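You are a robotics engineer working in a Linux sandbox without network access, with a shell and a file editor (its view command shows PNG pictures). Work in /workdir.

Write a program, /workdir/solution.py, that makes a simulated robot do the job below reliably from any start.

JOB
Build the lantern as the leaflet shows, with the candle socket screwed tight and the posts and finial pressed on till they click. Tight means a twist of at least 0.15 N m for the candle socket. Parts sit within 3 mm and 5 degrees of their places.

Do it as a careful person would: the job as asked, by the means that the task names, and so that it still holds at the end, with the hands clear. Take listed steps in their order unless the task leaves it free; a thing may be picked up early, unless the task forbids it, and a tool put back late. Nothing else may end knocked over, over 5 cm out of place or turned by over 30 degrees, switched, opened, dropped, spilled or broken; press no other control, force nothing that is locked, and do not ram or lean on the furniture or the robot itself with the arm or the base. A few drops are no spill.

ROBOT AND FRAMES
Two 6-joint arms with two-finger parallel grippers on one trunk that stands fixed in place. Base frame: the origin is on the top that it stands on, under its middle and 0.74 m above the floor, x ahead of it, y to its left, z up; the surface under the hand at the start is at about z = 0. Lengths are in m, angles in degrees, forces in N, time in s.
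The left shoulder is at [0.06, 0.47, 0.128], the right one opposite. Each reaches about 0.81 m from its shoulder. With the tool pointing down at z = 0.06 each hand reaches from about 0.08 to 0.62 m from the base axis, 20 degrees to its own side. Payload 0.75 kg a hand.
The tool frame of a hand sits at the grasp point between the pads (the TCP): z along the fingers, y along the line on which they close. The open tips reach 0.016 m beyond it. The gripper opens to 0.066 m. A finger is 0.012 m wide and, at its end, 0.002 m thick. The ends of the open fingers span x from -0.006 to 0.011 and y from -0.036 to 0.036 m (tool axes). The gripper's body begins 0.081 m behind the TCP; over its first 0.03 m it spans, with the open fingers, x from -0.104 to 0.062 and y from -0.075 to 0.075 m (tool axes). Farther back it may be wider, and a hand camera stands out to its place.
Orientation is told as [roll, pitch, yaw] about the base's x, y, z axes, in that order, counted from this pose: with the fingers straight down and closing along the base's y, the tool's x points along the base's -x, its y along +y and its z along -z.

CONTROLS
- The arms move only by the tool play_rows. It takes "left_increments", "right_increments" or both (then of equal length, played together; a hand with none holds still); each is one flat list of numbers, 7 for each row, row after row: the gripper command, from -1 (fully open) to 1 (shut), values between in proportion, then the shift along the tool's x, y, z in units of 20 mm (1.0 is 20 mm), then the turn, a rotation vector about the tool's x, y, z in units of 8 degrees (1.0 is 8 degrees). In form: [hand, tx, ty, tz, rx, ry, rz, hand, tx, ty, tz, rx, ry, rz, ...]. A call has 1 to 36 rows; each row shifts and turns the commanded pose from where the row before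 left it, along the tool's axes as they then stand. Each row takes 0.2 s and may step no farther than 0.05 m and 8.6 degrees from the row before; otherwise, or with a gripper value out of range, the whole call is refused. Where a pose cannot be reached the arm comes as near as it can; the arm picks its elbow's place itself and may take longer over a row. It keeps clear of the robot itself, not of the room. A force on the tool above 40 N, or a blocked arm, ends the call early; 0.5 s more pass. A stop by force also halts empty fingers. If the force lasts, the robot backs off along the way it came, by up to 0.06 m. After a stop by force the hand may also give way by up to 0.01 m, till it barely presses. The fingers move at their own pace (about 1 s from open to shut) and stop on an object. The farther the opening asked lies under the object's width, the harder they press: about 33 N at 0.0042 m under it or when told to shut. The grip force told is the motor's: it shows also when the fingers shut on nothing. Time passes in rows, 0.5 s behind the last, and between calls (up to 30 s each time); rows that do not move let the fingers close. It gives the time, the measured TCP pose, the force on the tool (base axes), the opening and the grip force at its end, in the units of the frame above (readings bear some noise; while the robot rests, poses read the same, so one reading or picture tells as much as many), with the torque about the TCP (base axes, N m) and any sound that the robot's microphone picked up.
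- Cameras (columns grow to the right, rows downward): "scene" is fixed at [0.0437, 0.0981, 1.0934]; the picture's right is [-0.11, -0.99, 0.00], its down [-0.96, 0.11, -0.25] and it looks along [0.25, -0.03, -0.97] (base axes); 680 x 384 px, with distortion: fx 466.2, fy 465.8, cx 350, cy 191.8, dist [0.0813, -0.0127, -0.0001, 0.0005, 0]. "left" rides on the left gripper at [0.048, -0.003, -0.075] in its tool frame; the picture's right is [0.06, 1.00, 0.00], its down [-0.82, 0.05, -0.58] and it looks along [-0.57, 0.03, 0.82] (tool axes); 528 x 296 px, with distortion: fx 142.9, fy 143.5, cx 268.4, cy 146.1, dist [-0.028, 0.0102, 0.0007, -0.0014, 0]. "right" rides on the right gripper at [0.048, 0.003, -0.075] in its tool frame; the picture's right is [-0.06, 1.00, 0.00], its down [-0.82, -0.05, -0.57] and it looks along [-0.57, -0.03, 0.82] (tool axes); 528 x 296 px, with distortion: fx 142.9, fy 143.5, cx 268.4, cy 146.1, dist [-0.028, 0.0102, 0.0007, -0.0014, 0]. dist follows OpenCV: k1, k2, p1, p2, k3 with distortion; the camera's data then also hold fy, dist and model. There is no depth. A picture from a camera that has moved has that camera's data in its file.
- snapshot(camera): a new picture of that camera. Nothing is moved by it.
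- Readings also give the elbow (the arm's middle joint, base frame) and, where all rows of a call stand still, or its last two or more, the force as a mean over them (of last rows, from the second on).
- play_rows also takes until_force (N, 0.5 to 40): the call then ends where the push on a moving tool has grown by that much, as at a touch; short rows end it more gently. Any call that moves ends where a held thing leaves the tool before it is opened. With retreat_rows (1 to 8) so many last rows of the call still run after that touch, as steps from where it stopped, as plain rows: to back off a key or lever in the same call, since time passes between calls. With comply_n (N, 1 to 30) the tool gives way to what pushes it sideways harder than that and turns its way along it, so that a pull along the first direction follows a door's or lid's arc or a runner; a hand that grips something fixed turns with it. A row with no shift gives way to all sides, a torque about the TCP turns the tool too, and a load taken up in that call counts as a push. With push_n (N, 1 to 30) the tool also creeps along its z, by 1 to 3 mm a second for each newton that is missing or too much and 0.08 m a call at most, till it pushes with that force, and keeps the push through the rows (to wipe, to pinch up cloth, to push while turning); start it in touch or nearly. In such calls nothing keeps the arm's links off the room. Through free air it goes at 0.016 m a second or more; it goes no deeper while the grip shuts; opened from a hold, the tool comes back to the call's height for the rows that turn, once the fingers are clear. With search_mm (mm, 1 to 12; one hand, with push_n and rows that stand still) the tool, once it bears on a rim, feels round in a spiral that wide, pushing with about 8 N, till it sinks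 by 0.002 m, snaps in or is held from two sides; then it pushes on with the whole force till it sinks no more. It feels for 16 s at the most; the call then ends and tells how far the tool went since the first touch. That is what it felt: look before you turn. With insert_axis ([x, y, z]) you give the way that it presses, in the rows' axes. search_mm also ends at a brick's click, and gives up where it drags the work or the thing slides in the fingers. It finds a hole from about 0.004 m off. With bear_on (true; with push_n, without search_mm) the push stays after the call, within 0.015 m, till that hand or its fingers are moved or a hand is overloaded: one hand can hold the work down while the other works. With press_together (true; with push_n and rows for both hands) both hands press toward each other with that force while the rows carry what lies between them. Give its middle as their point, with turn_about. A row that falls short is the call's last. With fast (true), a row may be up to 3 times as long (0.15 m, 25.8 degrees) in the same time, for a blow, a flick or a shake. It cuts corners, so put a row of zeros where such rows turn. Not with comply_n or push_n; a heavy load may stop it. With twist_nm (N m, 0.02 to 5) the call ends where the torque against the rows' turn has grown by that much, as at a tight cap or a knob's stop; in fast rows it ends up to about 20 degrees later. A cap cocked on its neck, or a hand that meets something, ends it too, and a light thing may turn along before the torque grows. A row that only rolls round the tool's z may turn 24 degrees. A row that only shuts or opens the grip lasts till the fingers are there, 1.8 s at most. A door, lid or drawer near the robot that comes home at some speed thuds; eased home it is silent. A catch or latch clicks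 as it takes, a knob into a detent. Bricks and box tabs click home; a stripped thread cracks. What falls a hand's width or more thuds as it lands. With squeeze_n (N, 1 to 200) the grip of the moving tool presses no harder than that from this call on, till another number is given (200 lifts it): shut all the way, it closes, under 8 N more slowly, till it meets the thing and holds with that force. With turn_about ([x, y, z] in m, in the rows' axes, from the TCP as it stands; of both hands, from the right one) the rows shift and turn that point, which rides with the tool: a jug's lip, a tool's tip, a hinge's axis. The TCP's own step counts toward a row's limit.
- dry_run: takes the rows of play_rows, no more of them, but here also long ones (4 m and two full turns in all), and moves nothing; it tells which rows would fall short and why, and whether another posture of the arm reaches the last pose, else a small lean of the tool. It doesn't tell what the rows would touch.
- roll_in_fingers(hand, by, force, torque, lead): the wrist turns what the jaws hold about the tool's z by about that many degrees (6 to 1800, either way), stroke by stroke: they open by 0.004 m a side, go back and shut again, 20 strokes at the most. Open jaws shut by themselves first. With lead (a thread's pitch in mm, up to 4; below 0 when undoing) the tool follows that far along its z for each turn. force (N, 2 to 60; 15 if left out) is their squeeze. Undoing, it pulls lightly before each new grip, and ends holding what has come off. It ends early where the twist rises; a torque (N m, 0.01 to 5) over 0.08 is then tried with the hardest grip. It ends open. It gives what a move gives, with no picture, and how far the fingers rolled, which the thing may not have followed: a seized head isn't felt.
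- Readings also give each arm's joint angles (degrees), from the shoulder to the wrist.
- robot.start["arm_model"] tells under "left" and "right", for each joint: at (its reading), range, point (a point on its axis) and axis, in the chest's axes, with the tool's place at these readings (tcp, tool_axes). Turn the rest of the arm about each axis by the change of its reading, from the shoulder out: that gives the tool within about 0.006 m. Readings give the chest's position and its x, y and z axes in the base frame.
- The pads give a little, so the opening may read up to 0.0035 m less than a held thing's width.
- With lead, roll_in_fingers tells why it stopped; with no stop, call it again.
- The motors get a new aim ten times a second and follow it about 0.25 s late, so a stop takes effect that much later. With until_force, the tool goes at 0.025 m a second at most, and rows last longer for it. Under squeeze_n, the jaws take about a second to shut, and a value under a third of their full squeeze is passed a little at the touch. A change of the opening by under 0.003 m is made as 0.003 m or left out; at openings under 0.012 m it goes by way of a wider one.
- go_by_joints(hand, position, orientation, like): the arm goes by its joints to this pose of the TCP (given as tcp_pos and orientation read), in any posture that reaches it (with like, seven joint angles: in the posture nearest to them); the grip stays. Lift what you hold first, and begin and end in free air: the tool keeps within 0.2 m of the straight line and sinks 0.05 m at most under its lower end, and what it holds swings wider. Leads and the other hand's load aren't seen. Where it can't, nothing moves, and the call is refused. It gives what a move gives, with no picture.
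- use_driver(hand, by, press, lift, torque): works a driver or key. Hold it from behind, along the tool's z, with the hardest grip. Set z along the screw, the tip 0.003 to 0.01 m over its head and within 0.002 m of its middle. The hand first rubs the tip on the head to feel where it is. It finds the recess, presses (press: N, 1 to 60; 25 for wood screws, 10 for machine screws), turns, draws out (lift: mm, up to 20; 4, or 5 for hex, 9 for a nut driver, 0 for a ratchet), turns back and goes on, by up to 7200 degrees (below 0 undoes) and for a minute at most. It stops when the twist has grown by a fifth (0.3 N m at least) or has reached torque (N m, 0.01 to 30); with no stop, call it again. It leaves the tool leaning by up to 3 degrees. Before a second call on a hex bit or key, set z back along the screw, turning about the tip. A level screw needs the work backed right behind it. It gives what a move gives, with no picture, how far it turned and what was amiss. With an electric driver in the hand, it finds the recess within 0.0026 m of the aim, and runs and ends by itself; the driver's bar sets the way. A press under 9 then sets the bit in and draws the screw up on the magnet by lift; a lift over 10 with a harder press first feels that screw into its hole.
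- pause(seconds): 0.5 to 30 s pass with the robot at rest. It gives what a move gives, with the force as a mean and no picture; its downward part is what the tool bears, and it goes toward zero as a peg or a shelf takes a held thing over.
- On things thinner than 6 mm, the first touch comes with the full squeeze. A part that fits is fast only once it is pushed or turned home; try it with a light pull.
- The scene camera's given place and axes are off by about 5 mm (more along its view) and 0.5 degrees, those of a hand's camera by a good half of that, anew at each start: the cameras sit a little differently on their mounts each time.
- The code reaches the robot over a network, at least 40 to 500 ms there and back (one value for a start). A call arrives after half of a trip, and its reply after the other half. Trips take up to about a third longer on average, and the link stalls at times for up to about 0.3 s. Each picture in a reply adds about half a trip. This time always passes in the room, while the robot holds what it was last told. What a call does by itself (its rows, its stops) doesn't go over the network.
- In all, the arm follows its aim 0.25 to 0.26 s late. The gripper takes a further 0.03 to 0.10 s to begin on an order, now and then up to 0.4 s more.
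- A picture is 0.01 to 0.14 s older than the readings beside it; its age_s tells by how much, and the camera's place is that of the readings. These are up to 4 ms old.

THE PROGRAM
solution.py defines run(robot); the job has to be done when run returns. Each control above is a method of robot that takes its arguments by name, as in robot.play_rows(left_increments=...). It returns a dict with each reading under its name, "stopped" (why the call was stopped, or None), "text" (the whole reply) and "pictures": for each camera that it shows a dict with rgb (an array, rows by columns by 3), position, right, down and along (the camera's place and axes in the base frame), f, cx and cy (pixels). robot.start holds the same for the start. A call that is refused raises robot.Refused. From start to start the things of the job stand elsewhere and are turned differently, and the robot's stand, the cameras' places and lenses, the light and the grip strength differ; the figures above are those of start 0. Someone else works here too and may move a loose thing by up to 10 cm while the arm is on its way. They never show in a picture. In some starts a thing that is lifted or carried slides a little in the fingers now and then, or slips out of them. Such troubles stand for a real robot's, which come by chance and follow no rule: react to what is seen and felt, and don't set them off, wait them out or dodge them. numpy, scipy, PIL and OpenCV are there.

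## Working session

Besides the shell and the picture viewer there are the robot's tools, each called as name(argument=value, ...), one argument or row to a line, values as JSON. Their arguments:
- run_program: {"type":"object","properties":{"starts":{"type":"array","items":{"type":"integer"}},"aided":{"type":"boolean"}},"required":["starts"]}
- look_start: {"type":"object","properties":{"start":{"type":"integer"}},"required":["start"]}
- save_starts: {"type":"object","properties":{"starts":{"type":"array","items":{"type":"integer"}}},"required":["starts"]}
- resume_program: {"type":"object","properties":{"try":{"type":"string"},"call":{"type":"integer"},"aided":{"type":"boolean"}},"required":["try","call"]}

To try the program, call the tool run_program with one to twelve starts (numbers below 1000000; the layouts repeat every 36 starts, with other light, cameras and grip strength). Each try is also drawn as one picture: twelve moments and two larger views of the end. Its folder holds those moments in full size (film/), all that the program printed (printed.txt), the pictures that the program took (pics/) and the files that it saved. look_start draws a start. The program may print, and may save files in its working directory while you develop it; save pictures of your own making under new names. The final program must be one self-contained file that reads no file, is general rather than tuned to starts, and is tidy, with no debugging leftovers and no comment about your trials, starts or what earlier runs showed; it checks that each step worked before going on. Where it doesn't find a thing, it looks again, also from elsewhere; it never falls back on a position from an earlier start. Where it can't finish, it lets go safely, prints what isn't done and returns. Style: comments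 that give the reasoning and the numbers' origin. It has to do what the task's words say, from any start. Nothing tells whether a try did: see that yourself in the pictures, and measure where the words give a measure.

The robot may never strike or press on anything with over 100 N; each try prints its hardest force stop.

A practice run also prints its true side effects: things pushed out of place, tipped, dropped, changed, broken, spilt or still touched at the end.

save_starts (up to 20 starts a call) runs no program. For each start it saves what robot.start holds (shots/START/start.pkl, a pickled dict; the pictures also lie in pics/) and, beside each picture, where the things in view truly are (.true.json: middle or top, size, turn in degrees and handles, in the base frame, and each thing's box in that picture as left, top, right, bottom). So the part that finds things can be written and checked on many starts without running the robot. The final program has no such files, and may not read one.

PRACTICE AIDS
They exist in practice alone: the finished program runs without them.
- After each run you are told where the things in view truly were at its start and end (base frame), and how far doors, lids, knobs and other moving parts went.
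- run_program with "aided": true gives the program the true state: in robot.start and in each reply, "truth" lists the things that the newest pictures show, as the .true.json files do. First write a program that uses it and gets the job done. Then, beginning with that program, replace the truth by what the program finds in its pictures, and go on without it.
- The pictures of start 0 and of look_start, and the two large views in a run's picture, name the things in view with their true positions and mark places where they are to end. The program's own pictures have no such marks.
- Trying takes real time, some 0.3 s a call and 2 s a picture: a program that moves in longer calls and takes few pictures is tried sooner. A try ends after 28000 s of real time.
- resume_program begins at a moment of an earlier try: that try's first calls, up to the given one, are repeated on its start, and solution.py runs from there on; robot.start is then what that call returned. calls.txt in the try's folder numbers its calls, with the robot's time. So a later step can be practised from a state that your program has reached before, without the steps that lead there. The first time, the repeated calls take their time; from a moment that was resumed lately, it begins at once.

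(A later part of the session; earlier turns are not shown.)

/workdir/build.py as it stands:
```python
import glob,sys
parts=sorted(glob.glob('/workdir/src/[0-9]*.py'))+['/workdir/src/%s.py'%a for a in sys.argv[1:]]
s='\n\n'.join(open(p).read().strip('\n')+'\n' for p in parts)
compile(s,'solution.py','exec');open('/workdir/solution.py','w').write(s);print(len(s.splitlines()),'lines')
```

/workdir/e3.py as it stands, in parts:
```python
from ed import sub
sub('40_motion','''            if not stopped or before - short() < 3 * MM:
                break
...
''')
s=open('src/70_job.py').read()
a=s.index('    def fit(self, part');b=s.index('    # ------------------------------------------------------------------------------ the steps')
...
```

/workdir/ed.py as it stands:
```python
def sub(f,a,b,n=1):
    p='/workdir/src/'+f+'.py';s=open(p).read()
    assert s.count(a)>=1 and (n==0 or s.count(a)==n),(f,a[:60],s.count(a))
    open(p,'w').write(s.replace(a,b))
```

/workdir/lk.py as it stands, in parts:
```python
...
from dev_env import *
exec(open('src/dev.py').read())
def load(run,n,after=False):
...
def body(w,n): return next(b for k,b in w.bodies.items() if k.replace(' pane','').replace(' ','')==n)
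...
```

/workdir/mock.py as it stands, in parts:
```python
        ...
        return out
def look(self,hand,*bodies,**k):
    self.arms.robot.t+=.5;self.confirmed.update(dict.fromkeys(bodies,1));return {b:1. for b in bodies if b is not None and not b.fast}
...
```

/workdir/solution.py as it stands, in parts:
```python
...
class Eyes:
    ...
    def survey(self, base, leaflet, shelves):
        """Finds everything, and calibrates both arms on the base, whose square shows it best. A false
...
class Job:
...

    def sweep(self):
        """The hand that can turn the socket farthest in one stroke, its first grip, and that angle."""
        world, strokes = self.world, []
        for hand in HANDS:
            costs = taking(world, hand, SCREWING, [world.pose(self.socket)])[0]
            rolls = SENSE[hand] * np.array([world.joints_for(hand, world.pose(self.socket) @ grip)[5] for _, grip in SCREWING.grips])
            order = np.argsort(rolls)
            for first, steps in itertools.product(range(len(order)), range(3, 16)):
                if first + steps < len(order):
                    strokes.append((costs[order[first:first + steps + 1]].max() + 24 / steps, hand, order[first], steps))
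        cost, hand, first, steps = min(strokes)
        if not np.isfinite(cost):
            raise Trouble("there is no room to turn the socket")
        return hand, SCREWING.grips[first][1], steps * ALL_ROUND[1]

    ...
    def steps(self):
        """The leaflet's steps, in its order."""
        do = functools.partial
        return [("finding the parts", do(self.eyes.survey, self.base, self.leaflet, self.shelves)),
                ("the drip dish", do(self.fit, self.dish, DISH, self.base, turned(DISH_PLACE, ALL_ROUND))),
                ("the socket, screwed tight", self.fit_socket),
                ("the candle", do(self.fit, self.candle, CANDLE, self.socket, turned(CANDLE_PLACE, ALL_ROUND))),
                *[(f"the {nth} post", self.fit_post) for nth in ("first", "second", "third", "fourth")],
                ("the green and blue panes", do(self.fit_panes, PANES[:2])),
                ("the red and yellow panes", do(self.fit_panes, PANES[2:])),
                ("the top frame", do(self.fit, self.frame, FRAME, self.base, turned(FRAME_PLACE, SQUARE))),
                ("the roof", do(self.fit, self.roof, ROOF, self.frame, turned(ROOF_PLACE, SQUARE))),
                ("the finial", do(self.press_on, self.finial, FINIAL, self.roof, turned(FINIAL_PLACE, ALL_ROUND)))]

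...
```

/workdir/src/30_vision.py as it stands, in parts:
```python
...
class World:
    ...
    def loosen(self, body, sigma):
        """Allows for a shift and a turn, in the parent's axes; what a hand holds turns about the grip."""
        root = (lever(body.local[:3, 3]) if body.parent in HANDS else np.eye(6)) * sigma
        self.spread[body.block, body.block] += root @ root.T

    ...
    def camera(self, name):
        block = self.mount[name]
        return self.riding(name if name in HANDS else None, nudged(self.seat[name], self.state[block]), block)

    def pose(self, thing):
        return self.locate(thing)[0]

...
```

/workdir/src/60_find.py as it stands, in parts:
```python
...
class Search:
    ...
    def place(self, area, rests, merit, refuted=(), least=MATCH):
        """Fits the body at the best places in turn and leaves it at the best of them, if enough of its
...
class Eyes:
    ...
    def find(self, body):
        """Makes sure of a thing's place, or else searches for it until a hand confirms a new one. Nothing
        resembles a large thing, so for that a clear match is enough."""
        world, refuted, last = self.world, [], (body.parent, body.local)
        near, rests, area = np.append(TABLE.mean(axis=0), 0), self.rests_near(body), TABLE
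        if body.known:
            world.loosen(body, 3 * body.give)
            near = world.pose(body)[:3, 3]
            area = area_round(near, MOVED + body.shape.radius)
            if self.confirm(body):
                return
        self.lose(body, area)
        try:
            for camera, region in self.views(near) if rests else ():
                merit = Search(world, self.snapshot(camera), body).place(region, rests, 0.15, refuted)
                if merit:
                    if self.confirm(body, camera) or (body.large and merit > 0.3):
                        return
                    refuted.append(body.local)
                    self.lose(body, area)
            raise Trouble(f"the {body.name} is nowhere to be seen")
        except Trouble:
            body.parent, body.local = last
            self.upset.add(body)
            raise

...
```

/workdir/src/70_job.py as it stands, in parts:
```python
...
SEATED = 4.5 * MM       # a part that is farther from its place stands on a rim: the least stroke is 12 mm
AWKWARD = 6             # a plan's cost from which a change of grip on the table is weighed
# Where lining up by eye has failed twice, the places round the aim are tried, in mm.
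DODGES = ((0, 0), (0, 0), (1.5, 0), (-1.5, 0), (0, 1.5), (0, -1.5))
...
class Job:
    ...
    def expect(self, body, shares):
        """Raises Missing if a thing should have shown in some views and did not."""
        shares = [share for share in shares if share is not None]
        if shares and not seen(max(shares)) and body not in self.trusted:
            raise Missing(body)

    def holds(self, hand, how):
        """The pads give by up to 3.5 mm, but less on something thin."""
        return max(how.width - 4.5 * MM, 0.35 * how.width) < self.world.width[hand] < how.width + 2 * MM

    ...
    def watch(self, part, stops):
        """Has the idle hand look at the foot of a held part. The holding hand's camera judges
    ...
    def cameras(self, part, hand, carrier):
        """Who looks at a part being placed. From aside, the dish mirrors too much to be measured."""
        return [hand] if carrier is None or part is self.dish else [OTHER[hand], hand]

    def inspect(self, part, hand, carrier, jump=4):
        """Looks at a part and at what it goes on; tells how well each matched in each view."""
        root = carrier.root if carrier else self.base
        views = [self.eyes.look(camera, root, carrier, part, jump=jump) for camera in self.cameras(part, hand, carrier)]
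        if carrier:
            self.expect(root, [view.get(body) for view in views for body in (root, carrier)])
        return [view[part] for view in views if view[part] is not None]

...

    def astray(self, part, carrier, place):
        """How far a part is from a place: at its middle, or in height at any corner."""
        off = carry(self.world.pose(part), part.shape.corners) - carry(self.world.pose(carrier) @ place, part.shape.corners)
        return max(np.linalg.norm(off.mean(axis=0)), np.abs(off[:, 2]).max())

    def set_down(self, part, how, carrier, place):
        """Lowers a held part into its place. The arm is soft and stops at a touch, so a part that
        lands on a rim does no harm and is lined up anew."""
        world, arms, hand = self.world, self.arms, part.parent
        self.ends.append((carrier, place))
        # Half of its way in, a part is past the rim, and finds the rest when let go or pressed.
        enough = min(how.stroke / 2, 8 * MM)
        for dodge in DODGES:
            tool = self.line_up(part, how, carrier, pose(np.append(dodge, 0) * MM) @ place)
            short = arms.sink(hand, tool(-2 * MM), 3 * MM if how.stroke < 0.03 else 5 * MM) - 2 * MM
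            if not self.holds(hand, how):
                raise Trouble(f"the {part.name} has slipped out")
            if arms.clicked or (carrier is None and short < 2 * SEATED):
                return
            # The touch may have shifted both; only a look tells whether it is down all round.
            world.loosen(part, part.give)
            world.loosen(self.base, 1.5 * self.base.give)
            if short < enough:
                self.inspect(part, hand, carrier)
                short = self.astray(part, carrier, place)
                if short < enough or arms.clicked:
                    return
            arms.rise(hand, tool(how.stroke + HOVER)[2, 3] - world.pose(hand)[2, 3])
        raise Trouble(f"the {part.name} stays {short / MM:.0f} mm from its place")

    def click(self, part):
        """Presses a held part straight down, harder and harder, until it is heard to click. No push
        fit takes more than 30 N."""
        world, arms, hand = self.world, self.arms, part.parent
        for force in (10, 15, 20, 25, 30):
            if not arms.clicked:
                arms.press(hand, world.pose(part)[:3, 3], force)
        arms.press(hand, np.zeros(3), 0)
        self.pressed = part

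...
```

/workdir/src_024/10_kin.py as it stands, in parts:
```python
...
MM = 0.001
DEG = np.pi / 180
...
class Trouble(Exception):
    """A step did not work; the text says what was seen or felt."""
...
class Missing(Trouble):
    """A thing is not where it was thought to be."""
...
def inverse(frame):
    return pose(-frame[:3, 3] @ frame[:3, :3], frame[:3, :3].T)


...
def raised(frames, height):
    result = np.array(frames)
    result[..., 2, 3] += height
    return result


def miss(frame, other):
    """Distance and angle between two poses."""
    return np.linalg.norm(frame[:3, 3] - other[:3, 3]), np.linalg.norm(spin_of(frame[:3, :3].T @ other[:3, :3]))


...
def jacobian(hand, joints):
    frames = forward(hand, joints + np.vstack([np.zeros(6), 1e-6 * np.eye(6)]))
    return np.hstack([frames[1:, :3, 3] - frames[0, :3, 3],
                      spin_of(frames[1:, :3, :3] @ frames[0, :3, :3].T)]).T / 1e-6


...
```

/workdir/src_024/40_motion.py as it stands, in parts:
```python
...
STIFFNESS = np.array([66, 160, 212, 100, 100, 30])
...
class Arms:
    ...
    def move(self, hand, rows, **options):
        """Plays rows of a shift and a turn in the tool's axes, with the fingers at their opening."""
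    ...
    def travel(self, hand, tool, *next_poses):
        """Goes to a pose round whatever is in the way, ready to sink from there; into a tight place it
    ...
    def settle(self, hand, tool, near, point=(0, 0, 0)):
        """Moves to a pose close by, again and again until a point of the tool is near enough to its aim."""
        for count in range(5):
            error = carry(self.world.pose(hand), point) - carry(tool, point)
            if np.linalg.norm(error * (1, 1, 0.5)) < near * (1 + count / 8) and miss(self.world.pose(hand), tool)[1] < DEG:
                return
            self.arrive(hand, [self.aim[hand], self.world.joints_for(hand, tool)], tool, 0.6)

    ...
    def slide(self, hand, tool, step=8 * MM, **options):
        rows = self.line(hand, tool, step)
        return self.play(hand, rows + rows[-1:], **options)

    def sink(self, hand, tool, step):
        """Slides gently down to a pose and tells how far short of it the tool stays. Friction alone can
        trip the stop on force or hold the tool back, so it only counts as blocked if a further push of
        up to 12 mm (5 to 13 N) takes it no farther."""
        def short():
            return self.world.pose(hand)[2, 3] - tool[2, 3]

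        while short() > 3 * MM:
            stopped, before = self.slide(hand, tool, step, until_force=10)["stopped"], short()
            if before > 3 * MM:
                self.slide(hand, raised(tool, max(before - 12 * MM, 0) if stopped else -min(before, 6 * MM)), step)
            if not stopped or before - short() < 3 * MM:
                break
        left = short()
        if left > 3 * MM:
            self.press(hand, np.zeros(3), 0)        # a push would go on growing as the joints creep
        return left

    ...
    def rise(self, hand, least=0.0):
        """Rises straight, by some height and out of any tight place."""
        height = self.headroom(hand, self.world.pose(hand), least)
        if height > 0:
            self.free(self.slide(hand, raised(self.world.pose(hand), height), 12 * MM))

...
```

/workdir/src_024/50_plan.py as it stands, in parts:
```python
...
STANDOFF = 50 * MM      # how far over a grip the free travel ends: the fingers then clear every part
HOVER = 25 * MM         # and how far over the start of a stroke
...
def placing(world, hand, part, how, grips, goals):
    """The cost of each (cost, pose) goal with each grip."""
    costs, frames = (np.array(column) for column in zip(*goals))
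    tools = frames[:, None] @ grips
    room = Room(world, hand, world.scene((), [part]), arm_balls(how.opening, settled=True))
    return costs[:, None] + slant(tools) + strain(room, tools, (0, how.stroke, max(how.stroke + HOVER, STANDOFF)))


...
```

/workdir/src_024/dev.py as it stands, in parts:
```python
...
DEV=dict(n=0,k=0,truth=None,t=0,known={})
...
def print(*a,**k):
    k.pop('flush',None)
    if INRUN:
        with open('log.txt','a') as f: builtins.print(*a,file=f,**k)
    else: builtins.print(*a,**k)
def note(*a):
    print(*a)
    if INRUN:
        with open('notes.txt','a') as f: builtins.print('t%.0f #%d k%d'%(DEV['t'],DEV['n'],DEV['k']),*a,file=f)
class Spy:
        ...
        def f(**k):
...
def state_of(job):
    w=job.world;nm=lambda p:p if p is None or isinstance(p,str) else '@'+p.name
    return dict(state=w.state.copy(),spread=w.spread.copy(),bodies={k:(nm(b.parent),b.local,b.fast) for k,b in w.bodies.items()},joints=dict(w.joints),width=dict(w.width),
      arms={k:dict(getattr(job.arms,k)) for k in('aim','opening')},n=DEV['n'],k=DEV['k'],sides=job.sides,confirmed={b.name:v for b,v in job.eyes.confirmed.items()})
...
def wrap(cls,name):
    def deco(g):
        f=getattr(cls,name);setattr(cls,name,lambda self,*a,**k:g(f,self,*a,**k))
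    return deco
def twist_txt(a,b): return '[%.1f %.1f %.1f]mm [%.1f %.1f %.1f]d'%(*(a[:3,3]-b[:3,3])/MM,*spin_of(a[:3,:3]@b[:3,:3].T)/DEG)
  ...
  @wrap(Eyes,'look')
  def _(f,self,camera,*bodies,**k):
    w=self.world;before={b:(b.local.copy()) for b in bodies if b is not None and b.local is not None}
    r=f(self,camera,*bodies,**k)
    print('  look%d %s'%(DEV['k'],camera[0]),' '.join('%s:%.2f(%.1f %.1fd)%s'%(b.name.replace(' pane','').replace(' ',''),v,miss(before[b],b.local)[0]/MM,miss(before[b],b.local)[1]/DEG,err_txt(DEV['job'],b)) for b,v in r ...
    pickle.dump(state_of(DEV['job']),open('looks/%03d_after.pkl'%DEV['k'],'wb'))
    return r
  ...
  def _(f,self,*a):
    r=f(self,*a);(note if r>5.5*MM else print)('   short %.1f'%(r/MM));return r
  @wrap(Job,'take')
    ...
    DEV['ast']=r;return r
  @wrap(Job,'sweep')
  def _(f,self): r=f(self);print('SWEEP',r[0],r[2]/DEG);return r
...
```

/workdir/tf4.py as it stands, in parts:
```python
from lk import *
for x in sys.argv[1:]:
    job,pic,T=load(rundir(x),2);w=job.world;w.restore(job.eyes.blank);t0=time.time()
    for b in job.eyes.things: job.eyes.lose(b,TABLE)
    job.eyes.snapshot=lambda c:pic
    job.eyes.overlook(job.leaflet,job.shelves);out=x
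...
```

```bash
cd /workdir; export OMP_NUM_THREADS=1 OPENBLAS_NUM_THREADS=1; cat > e1.py <<'E'
from ed import sub
s=open('src/70_job.py').read()
a=s.index("    def inspect(self");b=s.index("    def astray(self")
sub('70_job',s[a:b],'''    def inspect(self, part, hand, carrier):
        """Looks at a part and at what it goes on."""
        root = carrier.root if carrier else self.base
        shares = self.eyes.look(self.cameras(part, hand, carrier), root, carrier, part)
        if carrier:
            self.expect(root, [shares.get(root), shares.get(carrier)])

    def slid(self, part, how, goal):
        """Tells whether a held part was seen to have moved so far in the fingers that the arm has to
        find a new way for it."""
        grip = inverse(part.local)
        if np.less(miss(self.held[1], grip), (6 * MM, 4 * DEG)).all():
            return False
        self.held = self.held[0], grip
        if not np.isfinite(placing(self.world, part.parent, part, how, grip[None], [(0, goal)])).all():
            raise Trouble(f"the {part.name} has slid in the fingers")
        return True

    def line_up(self, part, how, carrier, place):
        """Brings a held part to just over its place, by eye, until a look asks for no more than a
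        small move. Returns the tool's pose as a function of the part's height over that place."""
        world, arms, hand = self.world, self.arms, part.parent

        def tool(height):
            return raised(world.pose(carrier) @ place, height) @ inverse(part.local)

        def hover():
            arms.travel(hand, tool(how.stroke + HOVER), tool(0))
            if len(self.cameras(part, hand, carrier)) > 1:
                self.watch(part, [tool(0), tool(how.stroke), tool(STANDOFF)])
            world.loosen(part, part.give)

        hover()
        for _ in range(4):
            self.inspect(part, hand, carrier)
            if self.slid(part, how, world.pose(carrier) @ place):
                hover()
                continue
            close = self.astray(part, carrier, raised(place, how.stroke + 4 * MM)) < 4 * MM
            arms.settle(hand, tool(how.stroke + 4 * MM), (0.9 if close else 2) * MM, part.local[:3, 3])
            if close or carrier is None:
                break
        return tool

''')
a=s.index("    def set_down(self");b=s.index("    def click(self")
sub('70_job',s[a:b],'''    def lower(self, part, how, carrier, place):
        """Lines a held part up and lowers it; tells whether it went in. The arm is soft and stops at a
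        touch, so landing on a rim does no harm. But a pane may swivel on a rim instead of stopping
        the arm, so it halts for a look once it should be in the grooves."""
        world, arms, hand = self.world, self.arms, part.parent
        tool = self.line_up(part, how, carrier, place)
        # Half of its way in, a part is past the rim, and finds the rest when let go or pressed.
        enough = min(how.stroke / 2, 8 * MM) if carrier else 2 * SEATED
        heights = (how.stroke - ENTRY, 0) if how.stroke > 2 * ENTRY else (0,)
        for height, goal in [(height, tool(height - 2 * MM)) for height in heights]:
            short = arms.sink(hand, goal, 3 * MM if len(heights) == 1 else 5 * MM) - 2 * MM
            if not self.holds(hand, how):
                raise Trouble(f"the {part.name} has slipped out")
            world.loosen(part, part.give)       # the touch may have shifted both
            world.loosen(self.base, 1.5 * self.base.give)
            # A slender part that went straight down all its way is in; others may be down on one side only.
            sure = carrier is None or (part.slender and not height and np.hypot(*(world.pose(hand) - goal)[:2, 3]) < SEATED)
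            if short < enough and not (sure or arms.clicked):
                self.inspect(part, hand, carrier)
                short = self.astray(part, carrier, raised(place, height))
            if short >= enough and not arms.clicked:
                arms.rise(hand, tool(how.stroke + HOVER)[2, 3] - world.pose(hand)[2, 3])
                return False
        return True

    def set_down(self, part, how, carrier, place):
        self.ends.append((carrier, place))
        if not any(self.lower(part, how, carrier, pose(np.append(dodge, 0) * MM) @ place) for dodge in DODGES):
            raise Trouble(f"the {part.name} does not go into its place")

''')
sub('70_job','''AWKWARD = 6 ''','''ENTRY = 16 * MM         # so far down, a pane is past the funnels at the grooves' tops, which are 8 mm long
AWKWARD = 6 ''')
sub('40_motion','''        trip the stop on force or hold the tool back, so it only counts as blocked if a further push of
        up to 12 mm (5 to 13 N) takes it no farther."""''','''        trip the stop on force or hold the tool back, so it only counts as blocked if a further push of
        some 7 N takes it no farther."""''')
sub('40_motion','''        while short() > 3 * MM:
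            stopped, before = self.slide(hand, tool, step, until_force=10)["stopped"], short()
            if before > 3 * MM:
                self.slide(hand, raised(tool, max(before - 12 * MM, 0) if stopped else -min(before, 6 * MM)), step)
''','''        push = np.clip(7 * np.sum(jacobian(hand, self.world.joints[hand])[2] ** 2 / STIFFNESS), 6 * MM, 12 * MM)
        while short() > 3 * MM:
            stopped, before = self.slide(hand, tool, step, until_force=10)["stopped"], short()
            if before > 3 * MM:
                self.slide(hand, raised(tool, max(before - push, 0) if stopped else -min(before, 6 * MM)), step)
''')
sub('60_find','''            raise Trouble(f"the {body.name} is nowhere to be seen")''','''            raise Missing(body, "is nowhere to be seen")''')
s=open('src/dev.py').read()
s=s.replace("""  def _(f,self,camera,*bodies,**k):
    w=self.world;before""","""  def _(f,self,hands,*bodies,**k):
    w=self.world;k0=DEV['k'];before""").replace("r=f(self,camera,*bodies,**k)\n    print('  look%d %s'%(DEV['k'],camera[0]),","r=f(self,hands,*bodies,**k)\n    print('  look%d %s'%(k0+1,''.join(h[0] for h in hands)),")
s=s.replace("    pickle.dump(state_of(DEV['job']),open('looks/%03d_after.pkl'%DEV['k'],'wb'))","    for n in range(k0+1,DEV['k']+1): pickle.dump(state_of(DEV['job']),open('looks/%03d_after.pkl'%n,'wb'))")
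s=s.replace("""  @wrap(Job,'sweep')""","""  @wrap(Job,'slid')
  def _(f,self,part,how,goal):
    d=twist_txt(inverse(part.local),self.held[1]);r=f(self,part,how,goal)
    if r: note('   SLID',part.name,d)
    return r
  @wrap(Job,'lower')
  def _(f,self,part,*a):
    r=f(self,part,*a)
    if not r: note('   NOT IN',part.name)
    return r
  @wrap(Job,'sweep')""")
s=s.replace("r=f(self,*a);(note if r>5.5*MM else print)('   short %.1f'%(r/MM));return r","r=f(self,*a);(note if r>5.5*MM else print)('   short %.1f'%(r/MM));return r")
open('src/dev.py','w').write(s)
E
python3 e1.py && python3 build.py dev && sed -i 's/^def look(self,hand,\*bodies/def look(self,hands,*bodies/' mock.py && timeout 500 python3 mock.py 9 21 2>&1 | cut -c1-400; tail -n +13 f1.txt | cut -c1-170
```

```text
2492 lines
9 dis:l0(1)0 soc:l-36(2)54 swl225 can:l0(0)0 pos:l20(0)20 pos:l10(0)10 pos:l0(0)0 pos:l0(0)0 gre:l30(1)30 blu:l40(2)40 red:r40(1)40 yel:l40(3)40 fra:r25(1)25 roo:l40(2)40 fin:l-34(2)48 | 806s 221 calls cpu 16
21 dis:l-12(1)-12 soc:l-36(2)54 swl225 can:l0(0)0 pos:l20(0)20 pos:l10(0)10 pos:l0(0)0 pos:l0(0)0 gre:l40(2)40 blu:l40(1)40 red:r40(1)40 yel:l40(3)40 fra:r25(1)D5/5025 roo:r30(2)30 fin:l-8(5)-90 | 812s 228 calls cpu 13
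022_5 bas:20/0.33 rac:? hol:? fra:21/0.75 roo:20/0.75 fin:19/0.61 soc:NONE dis:NONE can:NONE 38s
021_14 bas:15/0.66 rac:? hol:17/0.69 fra:14/0.83 roo:15/0.77 fin:17/0.68 soc:19/0.73 dis:18/0.89 can:558/0.40 44s
021_2 bas:10/0.67 rac:? hol:? fra:11/0.78 roo:11/0.79 fin:13/0.50 soc:11/0.74 dis:11/0.77 can:11/0.88 47s
```

```bash
cd /workdir; export OMP_NUM_THREADS=1 OPENBLAS_NUM_THREADS=1; cat > e1.py <<'E'
from ed import sub
sub('70_job','''    def sweep(self):''','''    def survey(self):
        """What is missed may be missed because of a false match, so then all is done anew."""
        try:
            self.eyes.survey(self.base, self.leaflet, self.shelves)
        except Missing as missing:
            raise Trouble(missing) from None

    def sweep(self):''')
sub('70_job','''do(self.eyes.survey, self.base, self.leaflet, self.shelves))''','''self.survey)''')
E
python3 e1.py && python3 build.py dev && tail -n +16 f1.txt | cut -c1-170; pkill -f tf4.py; python3 -m pyflakes solution.py 2>&1 | head; rm -rf src_025; cp -r src src_025
```

```text
2499 lines
021_23 bas:5/0.75 rac:? hol:? fra:5/0.82 roo:6/0.78 fin:5/0.53 soc:5/0.57 dis:5/0.70 can:6/0.64 33s
python3.13: No module named pyflakes
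```

run_program(
  starts=[3,5,10,15,52,54,58,60,25,26,28,29],
  aided=true,
)

```text
start 3: the program ran to its end; ended at 1068 s after 461 calls; force stops 0; side effects: none; picture: runs/025_start3/film.png
truly, at the start (base frame, m): lantern base middle [0.236, 0.179, 0.026], turned -143.0 degrees; drip dish middle [0.458, 0.213, 0.006], turned 100.0 degrees; lantern candle middle [0.169, 0.612, 0.031], turned -101.0 degrees; blue pane middle [0.272, -0.033, 0.072], turned -76.0 degrees; yellow pane middle [0.359, -0.012, 0.072], turned -76.0 degrees; red pane middle [0.315, -0.022, 0.072], turned -76.0 degrees; green pane middle [0.225, -0.044, 0.072], turned -76.0 degrees; top frame middle [0.417, -0.224, 0.007], turned -28.0 degrees; tin roof middle [0.095, -0.216, 0.04], turned 97.0 degrees; candle socket middle [0.275, 0.489, 0.015], turned -158.0 degrees; grooved post middle [0.444, 0.469, 0.088], turned -101.0 degrees; grooved post middle [0.433, 0.414, 0.088], turned -101.0 degrees; grooved post middle [0.423, 0.359, 0.088], turned -101.0 degrees; grooved post middle [0.412, 0.304, 0.088], turned -101.0 degrees; roof finial middle [0.176, 0.335, 0.013], turned 92.0 degrees; tack tin middle [0.64, -0.35, 0.146], turned -90.0 degrees
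truly, at the end (base frame, m): lantern base middle [0.236, 0.183, 0.026], turned -144.0 degrees; red pane middle [0.192, 0.15, 0.1], turned -55.0 degrees; top frame middle [0.237, 0.182, 0.173], turned 36.0 degrees; tin roof middle [0.238, 0.182, 0.209], turned 126.0 degrees; grooved post middle [0.159, 0.195, 0.1], turned -145.0 degrees; grooved post middle [0.223, 0.106, 0.1], turned -144.0 degrees; grooved post middle [0.313, 0.17, 0.1], turned -145.0 degrees; roof finial middle [0.238, 0.182, 0.254], turned -158.0 degrees; glue tin middle [0.64, 0.63, 0.159], turned -90.0 degrees; post holder middle [0.427, 0.387, 0.012], turned -101.0 degrees; tack tin middle [0.64, -0.35, 0.146], turned -90.0 degrees

start 5: the program ran to its end; ended at 1363 s after 574 calls; force stops 0; side effects: none; picture: runs/025_start5/film.png
truly, at the start (base frame, m): lantern base middle [0.346, 0.062, 0.026], turned -100.0 degrees; drip dish middle [0.09, 0.207, 0.006], turned 69.0 degrees; lantern candle middle [0.487, 0.268, 0.031], turned 64.0 degrees; blue pane middle [0.288, -0.112, 0.072], turned -92.0 degrees; yellow pane middle [0.378, -0.116, 0.072], turned -92.0 degrees; red pane middle [0.333, -0.114, 0.072], turned -92.0 degrees; green pane middle [0.24, -0.11, 0.072], turned -92.0 degrees; top frame middle [0.446, -0.398, 0.007], turned 147.0 degrees; tin roof middle [0.141, -0.274, 0.04], turned 77.0 degrees; candle socket middle [0.451, 0.21, 0.015], turned 71.0 degrees; grooved post middle [0.38, 0.418, 0.088], turned -105.0 degrees; grooved post middle [0.365, 0.364, 0.088], turned -105.0 degrees; grooved post middle [0.351, 0.31, 0.088], turned -105.0 degrees; grooved post middle [0.336, 0.256, 0.088], turned -105.0 degrees; roof finial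 middle [0.183, 0.394, 0.013], turned 2.0 degrees; pane holder middle [0.309, -0.113, 0.017], turned -92.0 degrees
truly, at the end (base frame, m): lantern base middle [0.345, 0.063, 0.026], turned -102.0 degrees; blue pane middle [0.357, 0.117, 0.1], turned -11.0 degrees; red pane middle [0.335, 0.009, 0.1], turned -12.0 degrees; green pane middle [0.291, 0.073, 0.1], turned -102.0 degrees; top frame middle [0.346, 0.063, 0.173], turned -102.0 degrees; tin roof middle [0.347, 0.063, 0.209], turned -12.0 degrees; grooved post middle [0.28, 0.021, 0.1], turned 169.0 degrees; grooved post middle [0.388, -0.002, 0.1], turned -101.0 degrees; grooved post middle [0.302, 0.128, 0.1], turned -102.0 degrees; roof finial middle [0.347, 0.063, 0.254], turned 103.0 degrees; glue tin middle [0.64, 0.53, 0.159], turned -90.0 degrees; tack tin middle [0.64, -0.45, 0.146], turned -90.0 degrees; post holder middle [0.357, 0.337, 0.012], turned -105.0 degrees; beeswax tin middle [0.64, 0.66, 0.139], turned -90.0 degrees

start 10: the program ran to its end; ended at 1157 s after 524 calls; force stops 0; side effects: none; picture: runs/025_start10/film.png
truly, at the start (base frame, m): lantern base middle [0.153, 0.23, 0.026], turned 53.0 degrees; drip dish middle [0.23, 0.459, 0.006], turned 144.0 degrees; lantern candle middle [0.476, 0.239, 0.031], turned -47.0 degrees; blue pane middle [0.197, 0.015, 0.072], turned -77.0 degrees; yellow pane middle [0.285, 0.035, 0.072], turned -77.0 degrees; red pane middle [0.241, 0.025, 0.072], turned -77.0 degrees; green pane middle [0.15, 0.004, 0.072], turned -77.0 degrees; top frame middle [0.426, -0.022, 0.007], turned -99.0 degrees; tin roof middle [0.118, -0.204, 0.04], turned -174.0 degrees; candle socket middle [0.466, 0.317,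 0.015], turned 162.0 degrees; grooved post middle [0.325, 0.546, 0.088], turned -92.0 degrees; grooved post middle [0.323, 0.49, 0.088], turned -92.0 degrees; grooved post middle [0.321, 0.434, 0.088], turned -92.0 degrees; grooved post middle [0.319, 0.379, 0.088], turned -92.0 degrees; roof finial middle [0.49, 0.478, 0.013], turned -134.0 degrees; tack tin middle [0.64, -0.35, 0.146], turned -90.0 degrees
truly, at the end (base frame, m): lantern base middle [0.153, 0.233, 0.026], turned 52.0 degrees; blue pane middle [0.195, 0.198, 0.1], turned -128.0 degrees; yellow pane middle [0.118, 0.189, 0.1], turned -38.0 degrees; top frame middle [0.153, 0.232, 0.173], turned -38.0 degrees; tin roof middle [0.153, 0.23, 0.209], turned -128.0 degrees; grooved post middle [0.23, 0.242, 0.1], turned -128.0 degrees; grooved post middle [0.162, 0.156, 0.1], turned -128.0 degrees; grooved post middle [0.075, 0.224, 0.1], turned 142.0 degrees; roof finial middle [0.153, 0.23, 0.254], turned 136.0 degrees; post holder middle [0.321, 0.462, 0.012], turned -92.0 degrees; tack tin middle [0.64, -0.35, 0.146], turned -90.0 degrees

start 15: the program ran to its end; ended at 1087 s after 487 calls; force stops 0; side effects: none; picture: runs/025_start15/film.png
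truly, at the start (base frame, m): lantern base middle [0.291, 0.06, 0.026], turned -83.0 degrees; drip dish middle [0.219, 0.241, 0.006], turned -52.0 degrees; lantern candle middle [0.451, 0.236, 0.031], turned 165.0 degrees; blue pane middle [0.236, -0.161, 0.072], turned -71.0 degrees; yellow pane middle [0.321, -0.132, 0.072], turned -71.0 degrees; red pane middle [0.278, -0.147, 0.072], turned -71.0 degrees; green pane middle [0.19, -0.177, 0.072], turned -71.0 degrees; top frame middle [0.477, -0.275, 0.007], turned -102.0 degrees; tin roof middle [0.23, -0.341, 0.04], turned -20.0 degrees; candle socket middle [0.428, 0.169, 0.015], turned 34.0 degrees; grooved post middle [0.315, 0.386, 0.088], turned -80.0 degrees; grooved post middle [0.324, 0.331, 0.088], turned -80.0 degrees; grooved post middle [0.333, 0.276, 0.088], turned -80.0 degrees; grooved post middle [0.343, 0.22, 0.088], turned -80.0 degrees; roof finial middle [0.104, 0.312, 0.013], turned -16.0 degrees; post holder middle [0.329, 0.303, 0.012], turned -80.0 degrees
truly, at the end (base frame, m): lantern base middle [0.29, 0.062, 0.026], turned -84.0 degrees; yellow pane middle [0.295, 0.007, 0.1], turned -174.0 degrees; red pane middle [0.235, 0.056, 0.1], turned -84.0 degrees; top frame middle [0.291, 0.062, 0.173], turned 6.0 degrees; tin roof middle [0.291, 0.061, 0.209], turned 96.0 degrees; grooved post middle [0.351, 0.013, 0.1], turned -173.0 degrees; grooved post middle [0.229, 0.11, 0.1], turned -84.0 degrees; grooved post middle [0.241, 0.001, 0.1], turned -83.0 degrees; roof finial middle [0.291, 0.061, 0.254], turned -175.0 degrees; tack tin middle [0.64, -0.45, 0.146], turned -90.0 degrees; pane holder middle [0.256, -0.154, 0.017], turned -71.0 degrees

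start 52: the program ran to its end; ended at 1116 s after 505 calls; force stops 0; side effects: none; picture: runs/025_start52/film.png
truly, at the start (base frame, m): lantern base middle [0.198, 0.093, 0.026], turned -175.0 degrees; drip dish middle [0.377, 0.162, 0.006], turned 153.0 degrees; lantern candle middle [0.122, 0.216, 0.031], turned 28.0 degrees; blue pane middle [0.35, -0.095, 0.072], turned -93.0 degrees; yellow pane middle [0.44, -0.1, 0.072], turned -93.0 degrees; red pane middle [0.395, -0.098, 0.072], turned -93.0 degrees; green pane middle [0.302, -0.092, 0.072], turned -93.0 degrees; top frame middle [0.472, -0.252, 0.007], turned 95.0 degrees; tin roof middle [0.121, -0.195, 0.04], turned 129.0 degrees; candle socket middle [0.076, 0.269, 0.015], turned 140.0 degrees; grooved post middle [0.232, 0.397, 0.088], turned -71.0 degrees; grooved post middle [0.25, 0.344, 0.088], turned -71.0 degrees; grooved post middle [0.267, 0.291, 0.088], turned -71.0 degrees; grooved post middle [0.285, 0.238, 0.088], turned -71.0 degrees; roof finial middle [0.402, 0.347, 0.013], turned 42.0 degrees; post holder middle [0.258, 0.318, 0.012], turned -71.0 degrees
truly, at the end (base frame, m): lantern base middle [0.196, 0.096, 0.026], turned -175.0 degrees; blue pane middle [0.201, 0.041, 0.1], turned 4.0 degrees; top frame middle [0.196, 0.097, 0.173], turned -175.0 degrees; tin roof middle [0.197, 0.096, 0.209], turned 95.0 degrees; grooved post middle [0.146, 0.037, 0.1], turned -85.0 degrees; grooved post middle [0.256, 0.045, 0.1], turned -85.0 degrees; roof finial middle [0.197, 0.096, 0.254], turned 110.0 degrees; post holder middle [0.258, 0.319, 0.012], turned -71.0 degrees; tack tin middle [0.64, -0.45, 0.146], turned -90.0 degrees

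start 54: the program ran to its end; ended at 938 s after 485 calls; force stops 0; side effects: none; picture: runs/025_start54/film.png
truly, at the start (base frame, m): lantern base middle [0.263, 0.102, 0.026], turned -90.0 degrees; drip dish middle [0.478, 0.167, 0.006], turned 130.0 degrees; lantern candle middle [0.504, 0.313, 0.031], turned 78.0 degrees; blue pane middle [0.338, -0.084, 0.072], turned -102.0 degrees; yellow pane middle [0.426, -0.102, 0.072], turned -102.0 degrees; red pane middle [0.382, -0.093, 0.072], turned -102.0 degrees; green pane middle [0.291, -0.074, 0.072], turned -102.0 degrees; top frame middle [0.424, -0.288, 0.007], turned 96.0 degrees; tin roof middle [0.118, -0.242, 0.04], turned -126.0 degrees; candle socket middle [0.124, 0.115, 0.015], turned 114.0 degrees; grooved post middle [0.377, 0.428, 0.088], turned -114.0 degrees; grooved post middle [0.354, 0.377, 0.088], turned -114.0 degrees; grooved post middle [0.331, 0.326, 0.088], turned -114.0 degrees; grooved post middle [0.307, 0.275, 0.088], turned -114.0 degrees; roof finial middle [0.397, 0.189, 0.013], turned -142.0 degrees; pane holder middle [0.359, -0.088, 0.017], turned -102.0 degrees
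truly, at the end (base frame, m): lantern base middle [0.262, 0.104, 0.026], turned -91.0 degrees; blue pane middle [0.263, 0.048, 0.1], turned -1.0 degrees; top frame middle [0.263, 0.105, 0.173], turned 89.0 degrees; tin roof middle [0.264, 0.104, 0.209], turned 179.0 degrees; grooved post middle [0.208, 0.159, 0.1], turned 180.0 degrees; grooved post middle [0.207, 0.049, 0.1], turned 180.0 degrees; grooved post middle [0.317, 0.048, 0.1], turned 180.0 degrees; roof finial middle [0.264, 0.104, 0.254], turned 117.0 degrees; tack tin middle [0.64, -0.45, 0.146], turned -90.0 degrees

start 58: the program ran to its end; ended at 1026 s after 446 calls; force stops 0; side effects: none; picture: runs/025_start58/film.png
truly, at the start (base frame, m): lantern base middle [0.172, 0.175, 0.026], turned 38.0 degrees; drip dish middle [0.428, 0.084, 0.006], turned 49.0 degrees; lantern candle middle [0.24, 0.444, 0.031], turned 82.0 degrees; blue pane middle [0.306, -0.063, 0.072], turned -97.0 degrees; yellow pane middle [0.395, -0.074, 0.072], turned -97.0 degrees; red pane middle [0.35, -0.069, 0.072], turned -97.0 degrees; green pane middle [0.258, -0.057, 0.072], turned -97.0 degrees; top frame middle [0.376, -0.403, 0.007], turned 22.0 degrees; tin roof middle [0.055, -0.199, 0.04], turned 2.0 degrees; candle socket middle [0.186, -0.089, 0.015], turned -57.0 degrees; grooved post middle [0.355, 0.332, 0.088], turned -88.0 degrees; grooved post middle [0.358, 0.276, 0.088], turned -88.0 degrees; grooved post middle [0.36, 0.22, 0.088], turned -88.0 degrees; grooved post middle [0.362, 0.164, 0.088], turned -88.0 degrees; roof finial middle [0.287, 0.377, 0.013], turned -169.0 degrees; pane holder middle [0.327, -0.066, 0.017], turned -97.0 degrees
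truly, at the end (base frame, m): lantern base middle [0.17, 0.176, 0.026], turned 37.0 degrees; green pane middle [0.136, 0.219, 0.1], turned -143.0 degrees; top frame middle [0.171, 0.175, 0.173], turned -53.0 degrees; tin roof middle [0.17, 0.174, 0.209], turned 37.0 degrees; grooved post middle [0.093, 0.187, 0.1], turned -143.0 degrees; grooved post middle [0.16, 0.099, 0.1], turned -143.0 degrees; grooved post middle [0.181, 0.253, 0.1], turned -143.0 degrees; roof finial middle [0.17, 0.174, 0.254], turned 88.0 degrees; glue tin middle [0.64, 0.53, 0.159], turned -90.0 degrees; tack tin middle [0.64, -0.45, 0.146], turned -90.0 degrees; beeswax tin middle [0.64, 0.66, 0.139], turned -90.0 degrees

start 60: the program ran to its end; ended at 1100 s after 471 calls; force stops 0; side effects: none; picture: runs/025_start60/film.png
truly, at the start (base frame, m): lantern base middle [0.093, 0.163, 0.026], turned 96.0 degrees; drip dish middle [0.369, -0.004, 0.006], turned 78.0 degrees; lantern candle middle [0.252, 0.473, 0.031], turned 138.0 degrees; blue pane middle [0.182, -0.003, 0.072], turned -81.0 degrees; yellow pane middle [0.271, 0.011, 0.072], turned -81.0 degrees; red pane middle [0.226, 0.004, 0.072], turned -81.0 degrees; green pane middle [0.134, -0.011, 0.072], turned -81.0 degrees; top frame middle [0.377, -0.227, 0.007], turned -162.0 degrees; tin roof middle [0.13, -0.208, 0.04], turned -131.0 degrees; candle socket middle [0.144, 0.325, 0.015], turned -43.0 degrees; grooved post middle [0.276, 0.374, 0.088], turned -84.0 degrees; grooved post middle [0.282, 0.318, 0.088], turned -84.0 degrees; grooved post middle [0.287, 0.262, 0.088], turned -84.0 degrees; grooved post middle [0.293, 0.207, 0.088], turned -84.0 degrees; roof finial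 middle [0.471, 0.181, 0.013], turned -57.0 degrees; tack tin middle [0.64, -0.35, 0.146], turned -90.0 degrees
truly, at the end (base frame, m): lantern base middle [0.092, 0.165, 0.026], turned 95.0 degrees; top frame middle [0.091, 0.165, 0.173], turned 5.0 degrees; tin roof middle [0.09, 0.164, 0.209], turned -175.0 degrees; roof finial middle [0.09, 0.164, 0.254], turned 93.0 degrees; glue tin middle [0.64, 0.63, 0.159], turned -90.0 degrees; tack tin middle [0.64, -0.35, 0.146], turned -90.0 degrees

start 25: the program ran to its end; ended at 1018 s after 487 calls; force stops 0; side effects: none; picture: runs/025_start25/film.png
truly, at the start (base frame, m): lantern base middle [0.232, 0.192, 0.026], turned -79.0 degrees; drip dish middle [0.052, 0.279, 0.006], turned -147.0 degrees; lantern candle middle [0.411, 0.387, 0.031], turned -156.0 degrees; blue pane middle [0.255, 0.016, 0.072], turned -99.0 degrees; yellow pane middle [0.344, 0.001, 0.072], turned -99.0 degrees; red pane middle [0.3, 0.008, 0.072], turned -99.0 degrees; green pane middle [0.208, 0.024, 0.072], turned -99.0 degrees; top frame middle [0.44, -0.238, 0.007], turned 34.0 degrees; tin roof middle [0.132, -0.211, 0.04], turned 46.0 degrees; candle socket middle [0.377, 0.196, 0.015], turned -166.0 degrees; grooved post middle [0.313, 0.541, 0.088], turned -86.0 degrees; grooved post middle [0.317, 0.485, 0.088], turned -86.0 degrees; grooved post middle [0.32, 0.429, 0.088], turned -86.0 degrees; grooved post middle [0.324, 0.373, 0.088], turned -86.0 degrees; roof finial middle [0.449, 0.201, 0.013], turned 158.0 degrees; tack tin middle [0.64, -0.35, 0.146], turned -90.0 degrees
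truly, at the end (base frame, m): lantern base middle [0.229, 0.195, 0.026], turned -79.0 degrees; yellow pane middle [0.24, 0.141, 0.1], turned 11.0 degrees; red pane middle [0.175, 0.184, 0.1], turned -79.0 degrees; top frame middle [0.229, 0.194, 0.173], turned -169.0 degrees; tin roof middle [0.23, 0.194, 0.209], turned 100.0 degrees; grooved post middle [0.165, 0.239, 0.1], turned -169.0 degrees; grooved post middle [0.293, 0.151, 0.1], turned -169.0 degrees; grooved post middle [0.185, 0.131, 0.1], turned -169.0 degrees; roof finial middle [0.23, 0.194, 0.254], turned -170.0 degrees; post holder middle [0.317, 0.457, 0.012], turned -86.0 degrees; tack tin middle [0.64, -0.35, 0.146], turned -90.0 degrees

start 26: the program ran to its end; ended at 1051 s after 505 calls; force stops 0; side effects: none; picture: runs/025_start26/film.png
truly, at the start (base frame, m): lantern base middle [0.312, 0.045, 0.026], turned -88.0 degrees; drip dish middle [0.261, 0.28, 0.006], turned -17.0 degrees; lantern candle middle [0.408, 0.204, 0.031], turned 93.0 degrees; blue pane middle [0.292, -0.14, 0.072], turned -92.0 degrees; yellow pane middle [0.382, -0.144, 0.072], turned -92.0 degrees; red pane middle [0.337, -0.142, 0.072], turned -92.0 degrees; green pane middle [0.244, -0.138, 0.072], turned -92.0 degrees; top frame middle [0.412, -0.333, 0.007], turned -158.0 degrees; tin roof middle [0.112, -0.259, 0.04], turned -99.0 degrees; candle socket middle [0.131, 0.049, 0.015], turned -27.0 degrees; grooved post middle [0.493, 0.312, 0.088], turned -97.0 degrees; grooved post middle [0.486, 0.257, 0.088], turned -97.0 degrees; grooved post middle [0.478, 0.201, 0.088], turned -97.0 degrees; grooved post middle [0.471, 0.146, 0.088], turned -97.0 degrees; roof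 finial middle [0.478, 0.448, 0.013], turned -116.0 degrees; pane holder middle [0.313, -0.141, 0.017], turned -92.0 degrees
truly, at the end (base frame, m): lantern base middle [0.312, 0.047, 0.026], turned -90.0 degrees; yellow pane middle [0.312, -0.008, 0.1], turned -180.0 degrees; red pane middle [0.257, 0.047, 0.1], turned -90.0 degrees; green pane middle [0.313, 0.103, 0.1], turned 1.0 degrees; top frame middle [0.313, 0.047, 0.173], turned 0.0 degrees; tin roof middle [0.314, 0.046, 0.209], turned -180.0 degrees; grooved post middle [0.367, -0.008, 0.1], turned -179.0 degrees; grooved post middle [0.257, -0.008, 0.1], turned -179.0 degrees; grooved post middle [0.366, 0.102, 0.1], turned 180.0 degrees; grooved post middle [0.256, 0.102, 0.1], turned -179.0 degrees; roof finial middle [0.314, 0.046, 0.254], turned 128.0 degrees; tack tin middle [0.64, -0.45, 0.146], turned -90.0 degrees; pane holder middle [0.314, -0.141, 0.017], turned -92.0 degrees

start 28: the program ran to its end; ended at 1282 s after 563 calls; force stops 0; side effects: none; picture: runs/025_start28/film.png
truly, at the start (base frame, m): lantern base middle [0.28, -0.009, 0.026], turned 87.0 degrees; drip dish middle [0.213, 0.311, 0.006], turned -179.0 degrees; lantern candle middle [0.04, 0.173, 0.031], turned 116.0 degrees; blue pane middle [0.321, -0.177, 0.072], turned -108.0 degrees; yellow pane middle [0.406, -0.205, 0.072], turned -108.0 degrees; red pane middle [0.363, -0.191, 0.072], turned -108.0 degrees; green pane middle [0.275, -0.162, 0.072], turned -108.0 degrees; top frame middle [0.355, -0.427, 0.007], turned -69.0 degrees; tin roof middle [0.111, -0.251, 0.04], turned -156.0 degrees; candle socket middle [0.09, 0.008, 0.015], turned 28.0 degrees; grooved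 post middle [0.323, 0.327, 0.088], turned -56.0 degrees; grooved post middle [0.355, 0.28, 0.088], turned -56.0 degrees; grooved post middle [0.386, 0.234, 0.088], turned -56.0 degrees; grooved post middle [0.417, 0.187, 0.088], turned -56.0 degrees; roof finial middle [0.138, 0.115, 0.013], turned 159.0 degrees; pane holder middle [0.341, -0.183, 0.017], turned -108.0 degrees
truly, at the end (base frame, m): lantern base middle [0.281, -0.011, 0.026], turned 87.0 degrees; yellow pane middle [0.279, -0.066, 0.1], turned 177.0 degrees; red pane middle [0.227, -0.007, 0.1], turned -93.0 degrees; top frame middle [0.281, -0.011, 0.173], turned -3.0 degrees; tin roof middle [0.282, -0.01, 0.209], turned -93.0 degrees; grooved post middle [0.333, -0.069, 0.1], turned -93.0 degrees; grooved post middle [0.229, 0.047, 0.1], turned -93.0 degrees; grooved post middle [0.223, -0.063, 0.1], turned -93.0 degrees; roof finial middle [0.282, -0.01, 0.254], turned 161.0 degrees; pane holder middle [0.339, -0.183, 0.017], turned -108.0 degrees; tack tin middle [0.64, -0.55, 0.146], turned -90.0 degrees; post holder middle [0.369, 0.258, 0.012], turned -56.0 degrees; beeswax tin middle [0.64, 0.56, 0.139], turned -90.0 degrees; glue tin middle [0.64, 0.43, 0.159], turned -90.0 degrees

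start 29: the program ran to its end; ended at 942 s after 431 calls; force stops 0; side effects: none; picture: runs/025_start29/film.png
truly, at the start (base frame, m): lantern base middle [0.343, 0.08, 0.026], turned 9.0 degrees; drip dish middle [0.214, 0.23, 0.006], turned 66.0 degrees; lantern candle middle [0.173, 0.084, 0.031], turned 159.0 degrees; blue pane middle [0.175, -0.116, 0.072], turned -98.0 degrees; yellow pane middle [0.264, -0.128, 0.072], turned -98.0 degrees; red pane middle [0.22, -0.122, 0.072], turned -98.0 degrees; green pane middle [0.128, -0.109, 0.072], turned -98.0 degrees; top frame middle [0.46, -0.337, 0.007], turned -9.0 degrees; tin roof middle [0.202, -0.289, 0.04], turned -153.0 degrees; candle socket middle [0.07, 0.171, 0.015], turned 8.0 degrees; grooved post middle [0.349, 0.394, 0.088], turned -82.0 degrees; grooved post middle [0.357, 0.338, 0.088], turned -82.0 degrees; grooved post middle [0.365, 0.283, 0.088], turned -82.0 degrees; grooved post middle [0.373, 0.227, 0.088], turned -82.0 degrees; roof finial middle [0.091, 0.304, 0.013], turned 107.0 degrees; pane holder middle [0.196, -0.119, 0.017], turned -98.0 degrees
truly, at the end (base frame, m): lantern base middle [0.341, 0.082, 0.026], turned 8.0 degrees; yellow pane middle [0.35, 0.027, 0.1], turned 8.0 degrees; red pane middle [0.286, 0.073, 0.1], turned -82.0 degrees; top frame middle [0.342, 0.082, 0.173], turned 8.0 degrees; tin roof middle [0.343, 0.083, 0.209], turned -82.0 degrees; grooved post middle [0.403, 0.036, 0.1], turned -171.0 degrees; grooved post middle [0.294, 0.02, 0.1], turned -171.0 degrees; grooved post middle [0.278, 0.128, 0.1], turned -171.0 degrees; roof finial middle [0.343, 0.083, 0.254], turned 127.0 degrees; tack tin middle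 [0.64, -0.45, 0.146], turned -90.0 degrees; post holder middle [0.359, 0.312, 0.012], turned -81.0 degrees
```

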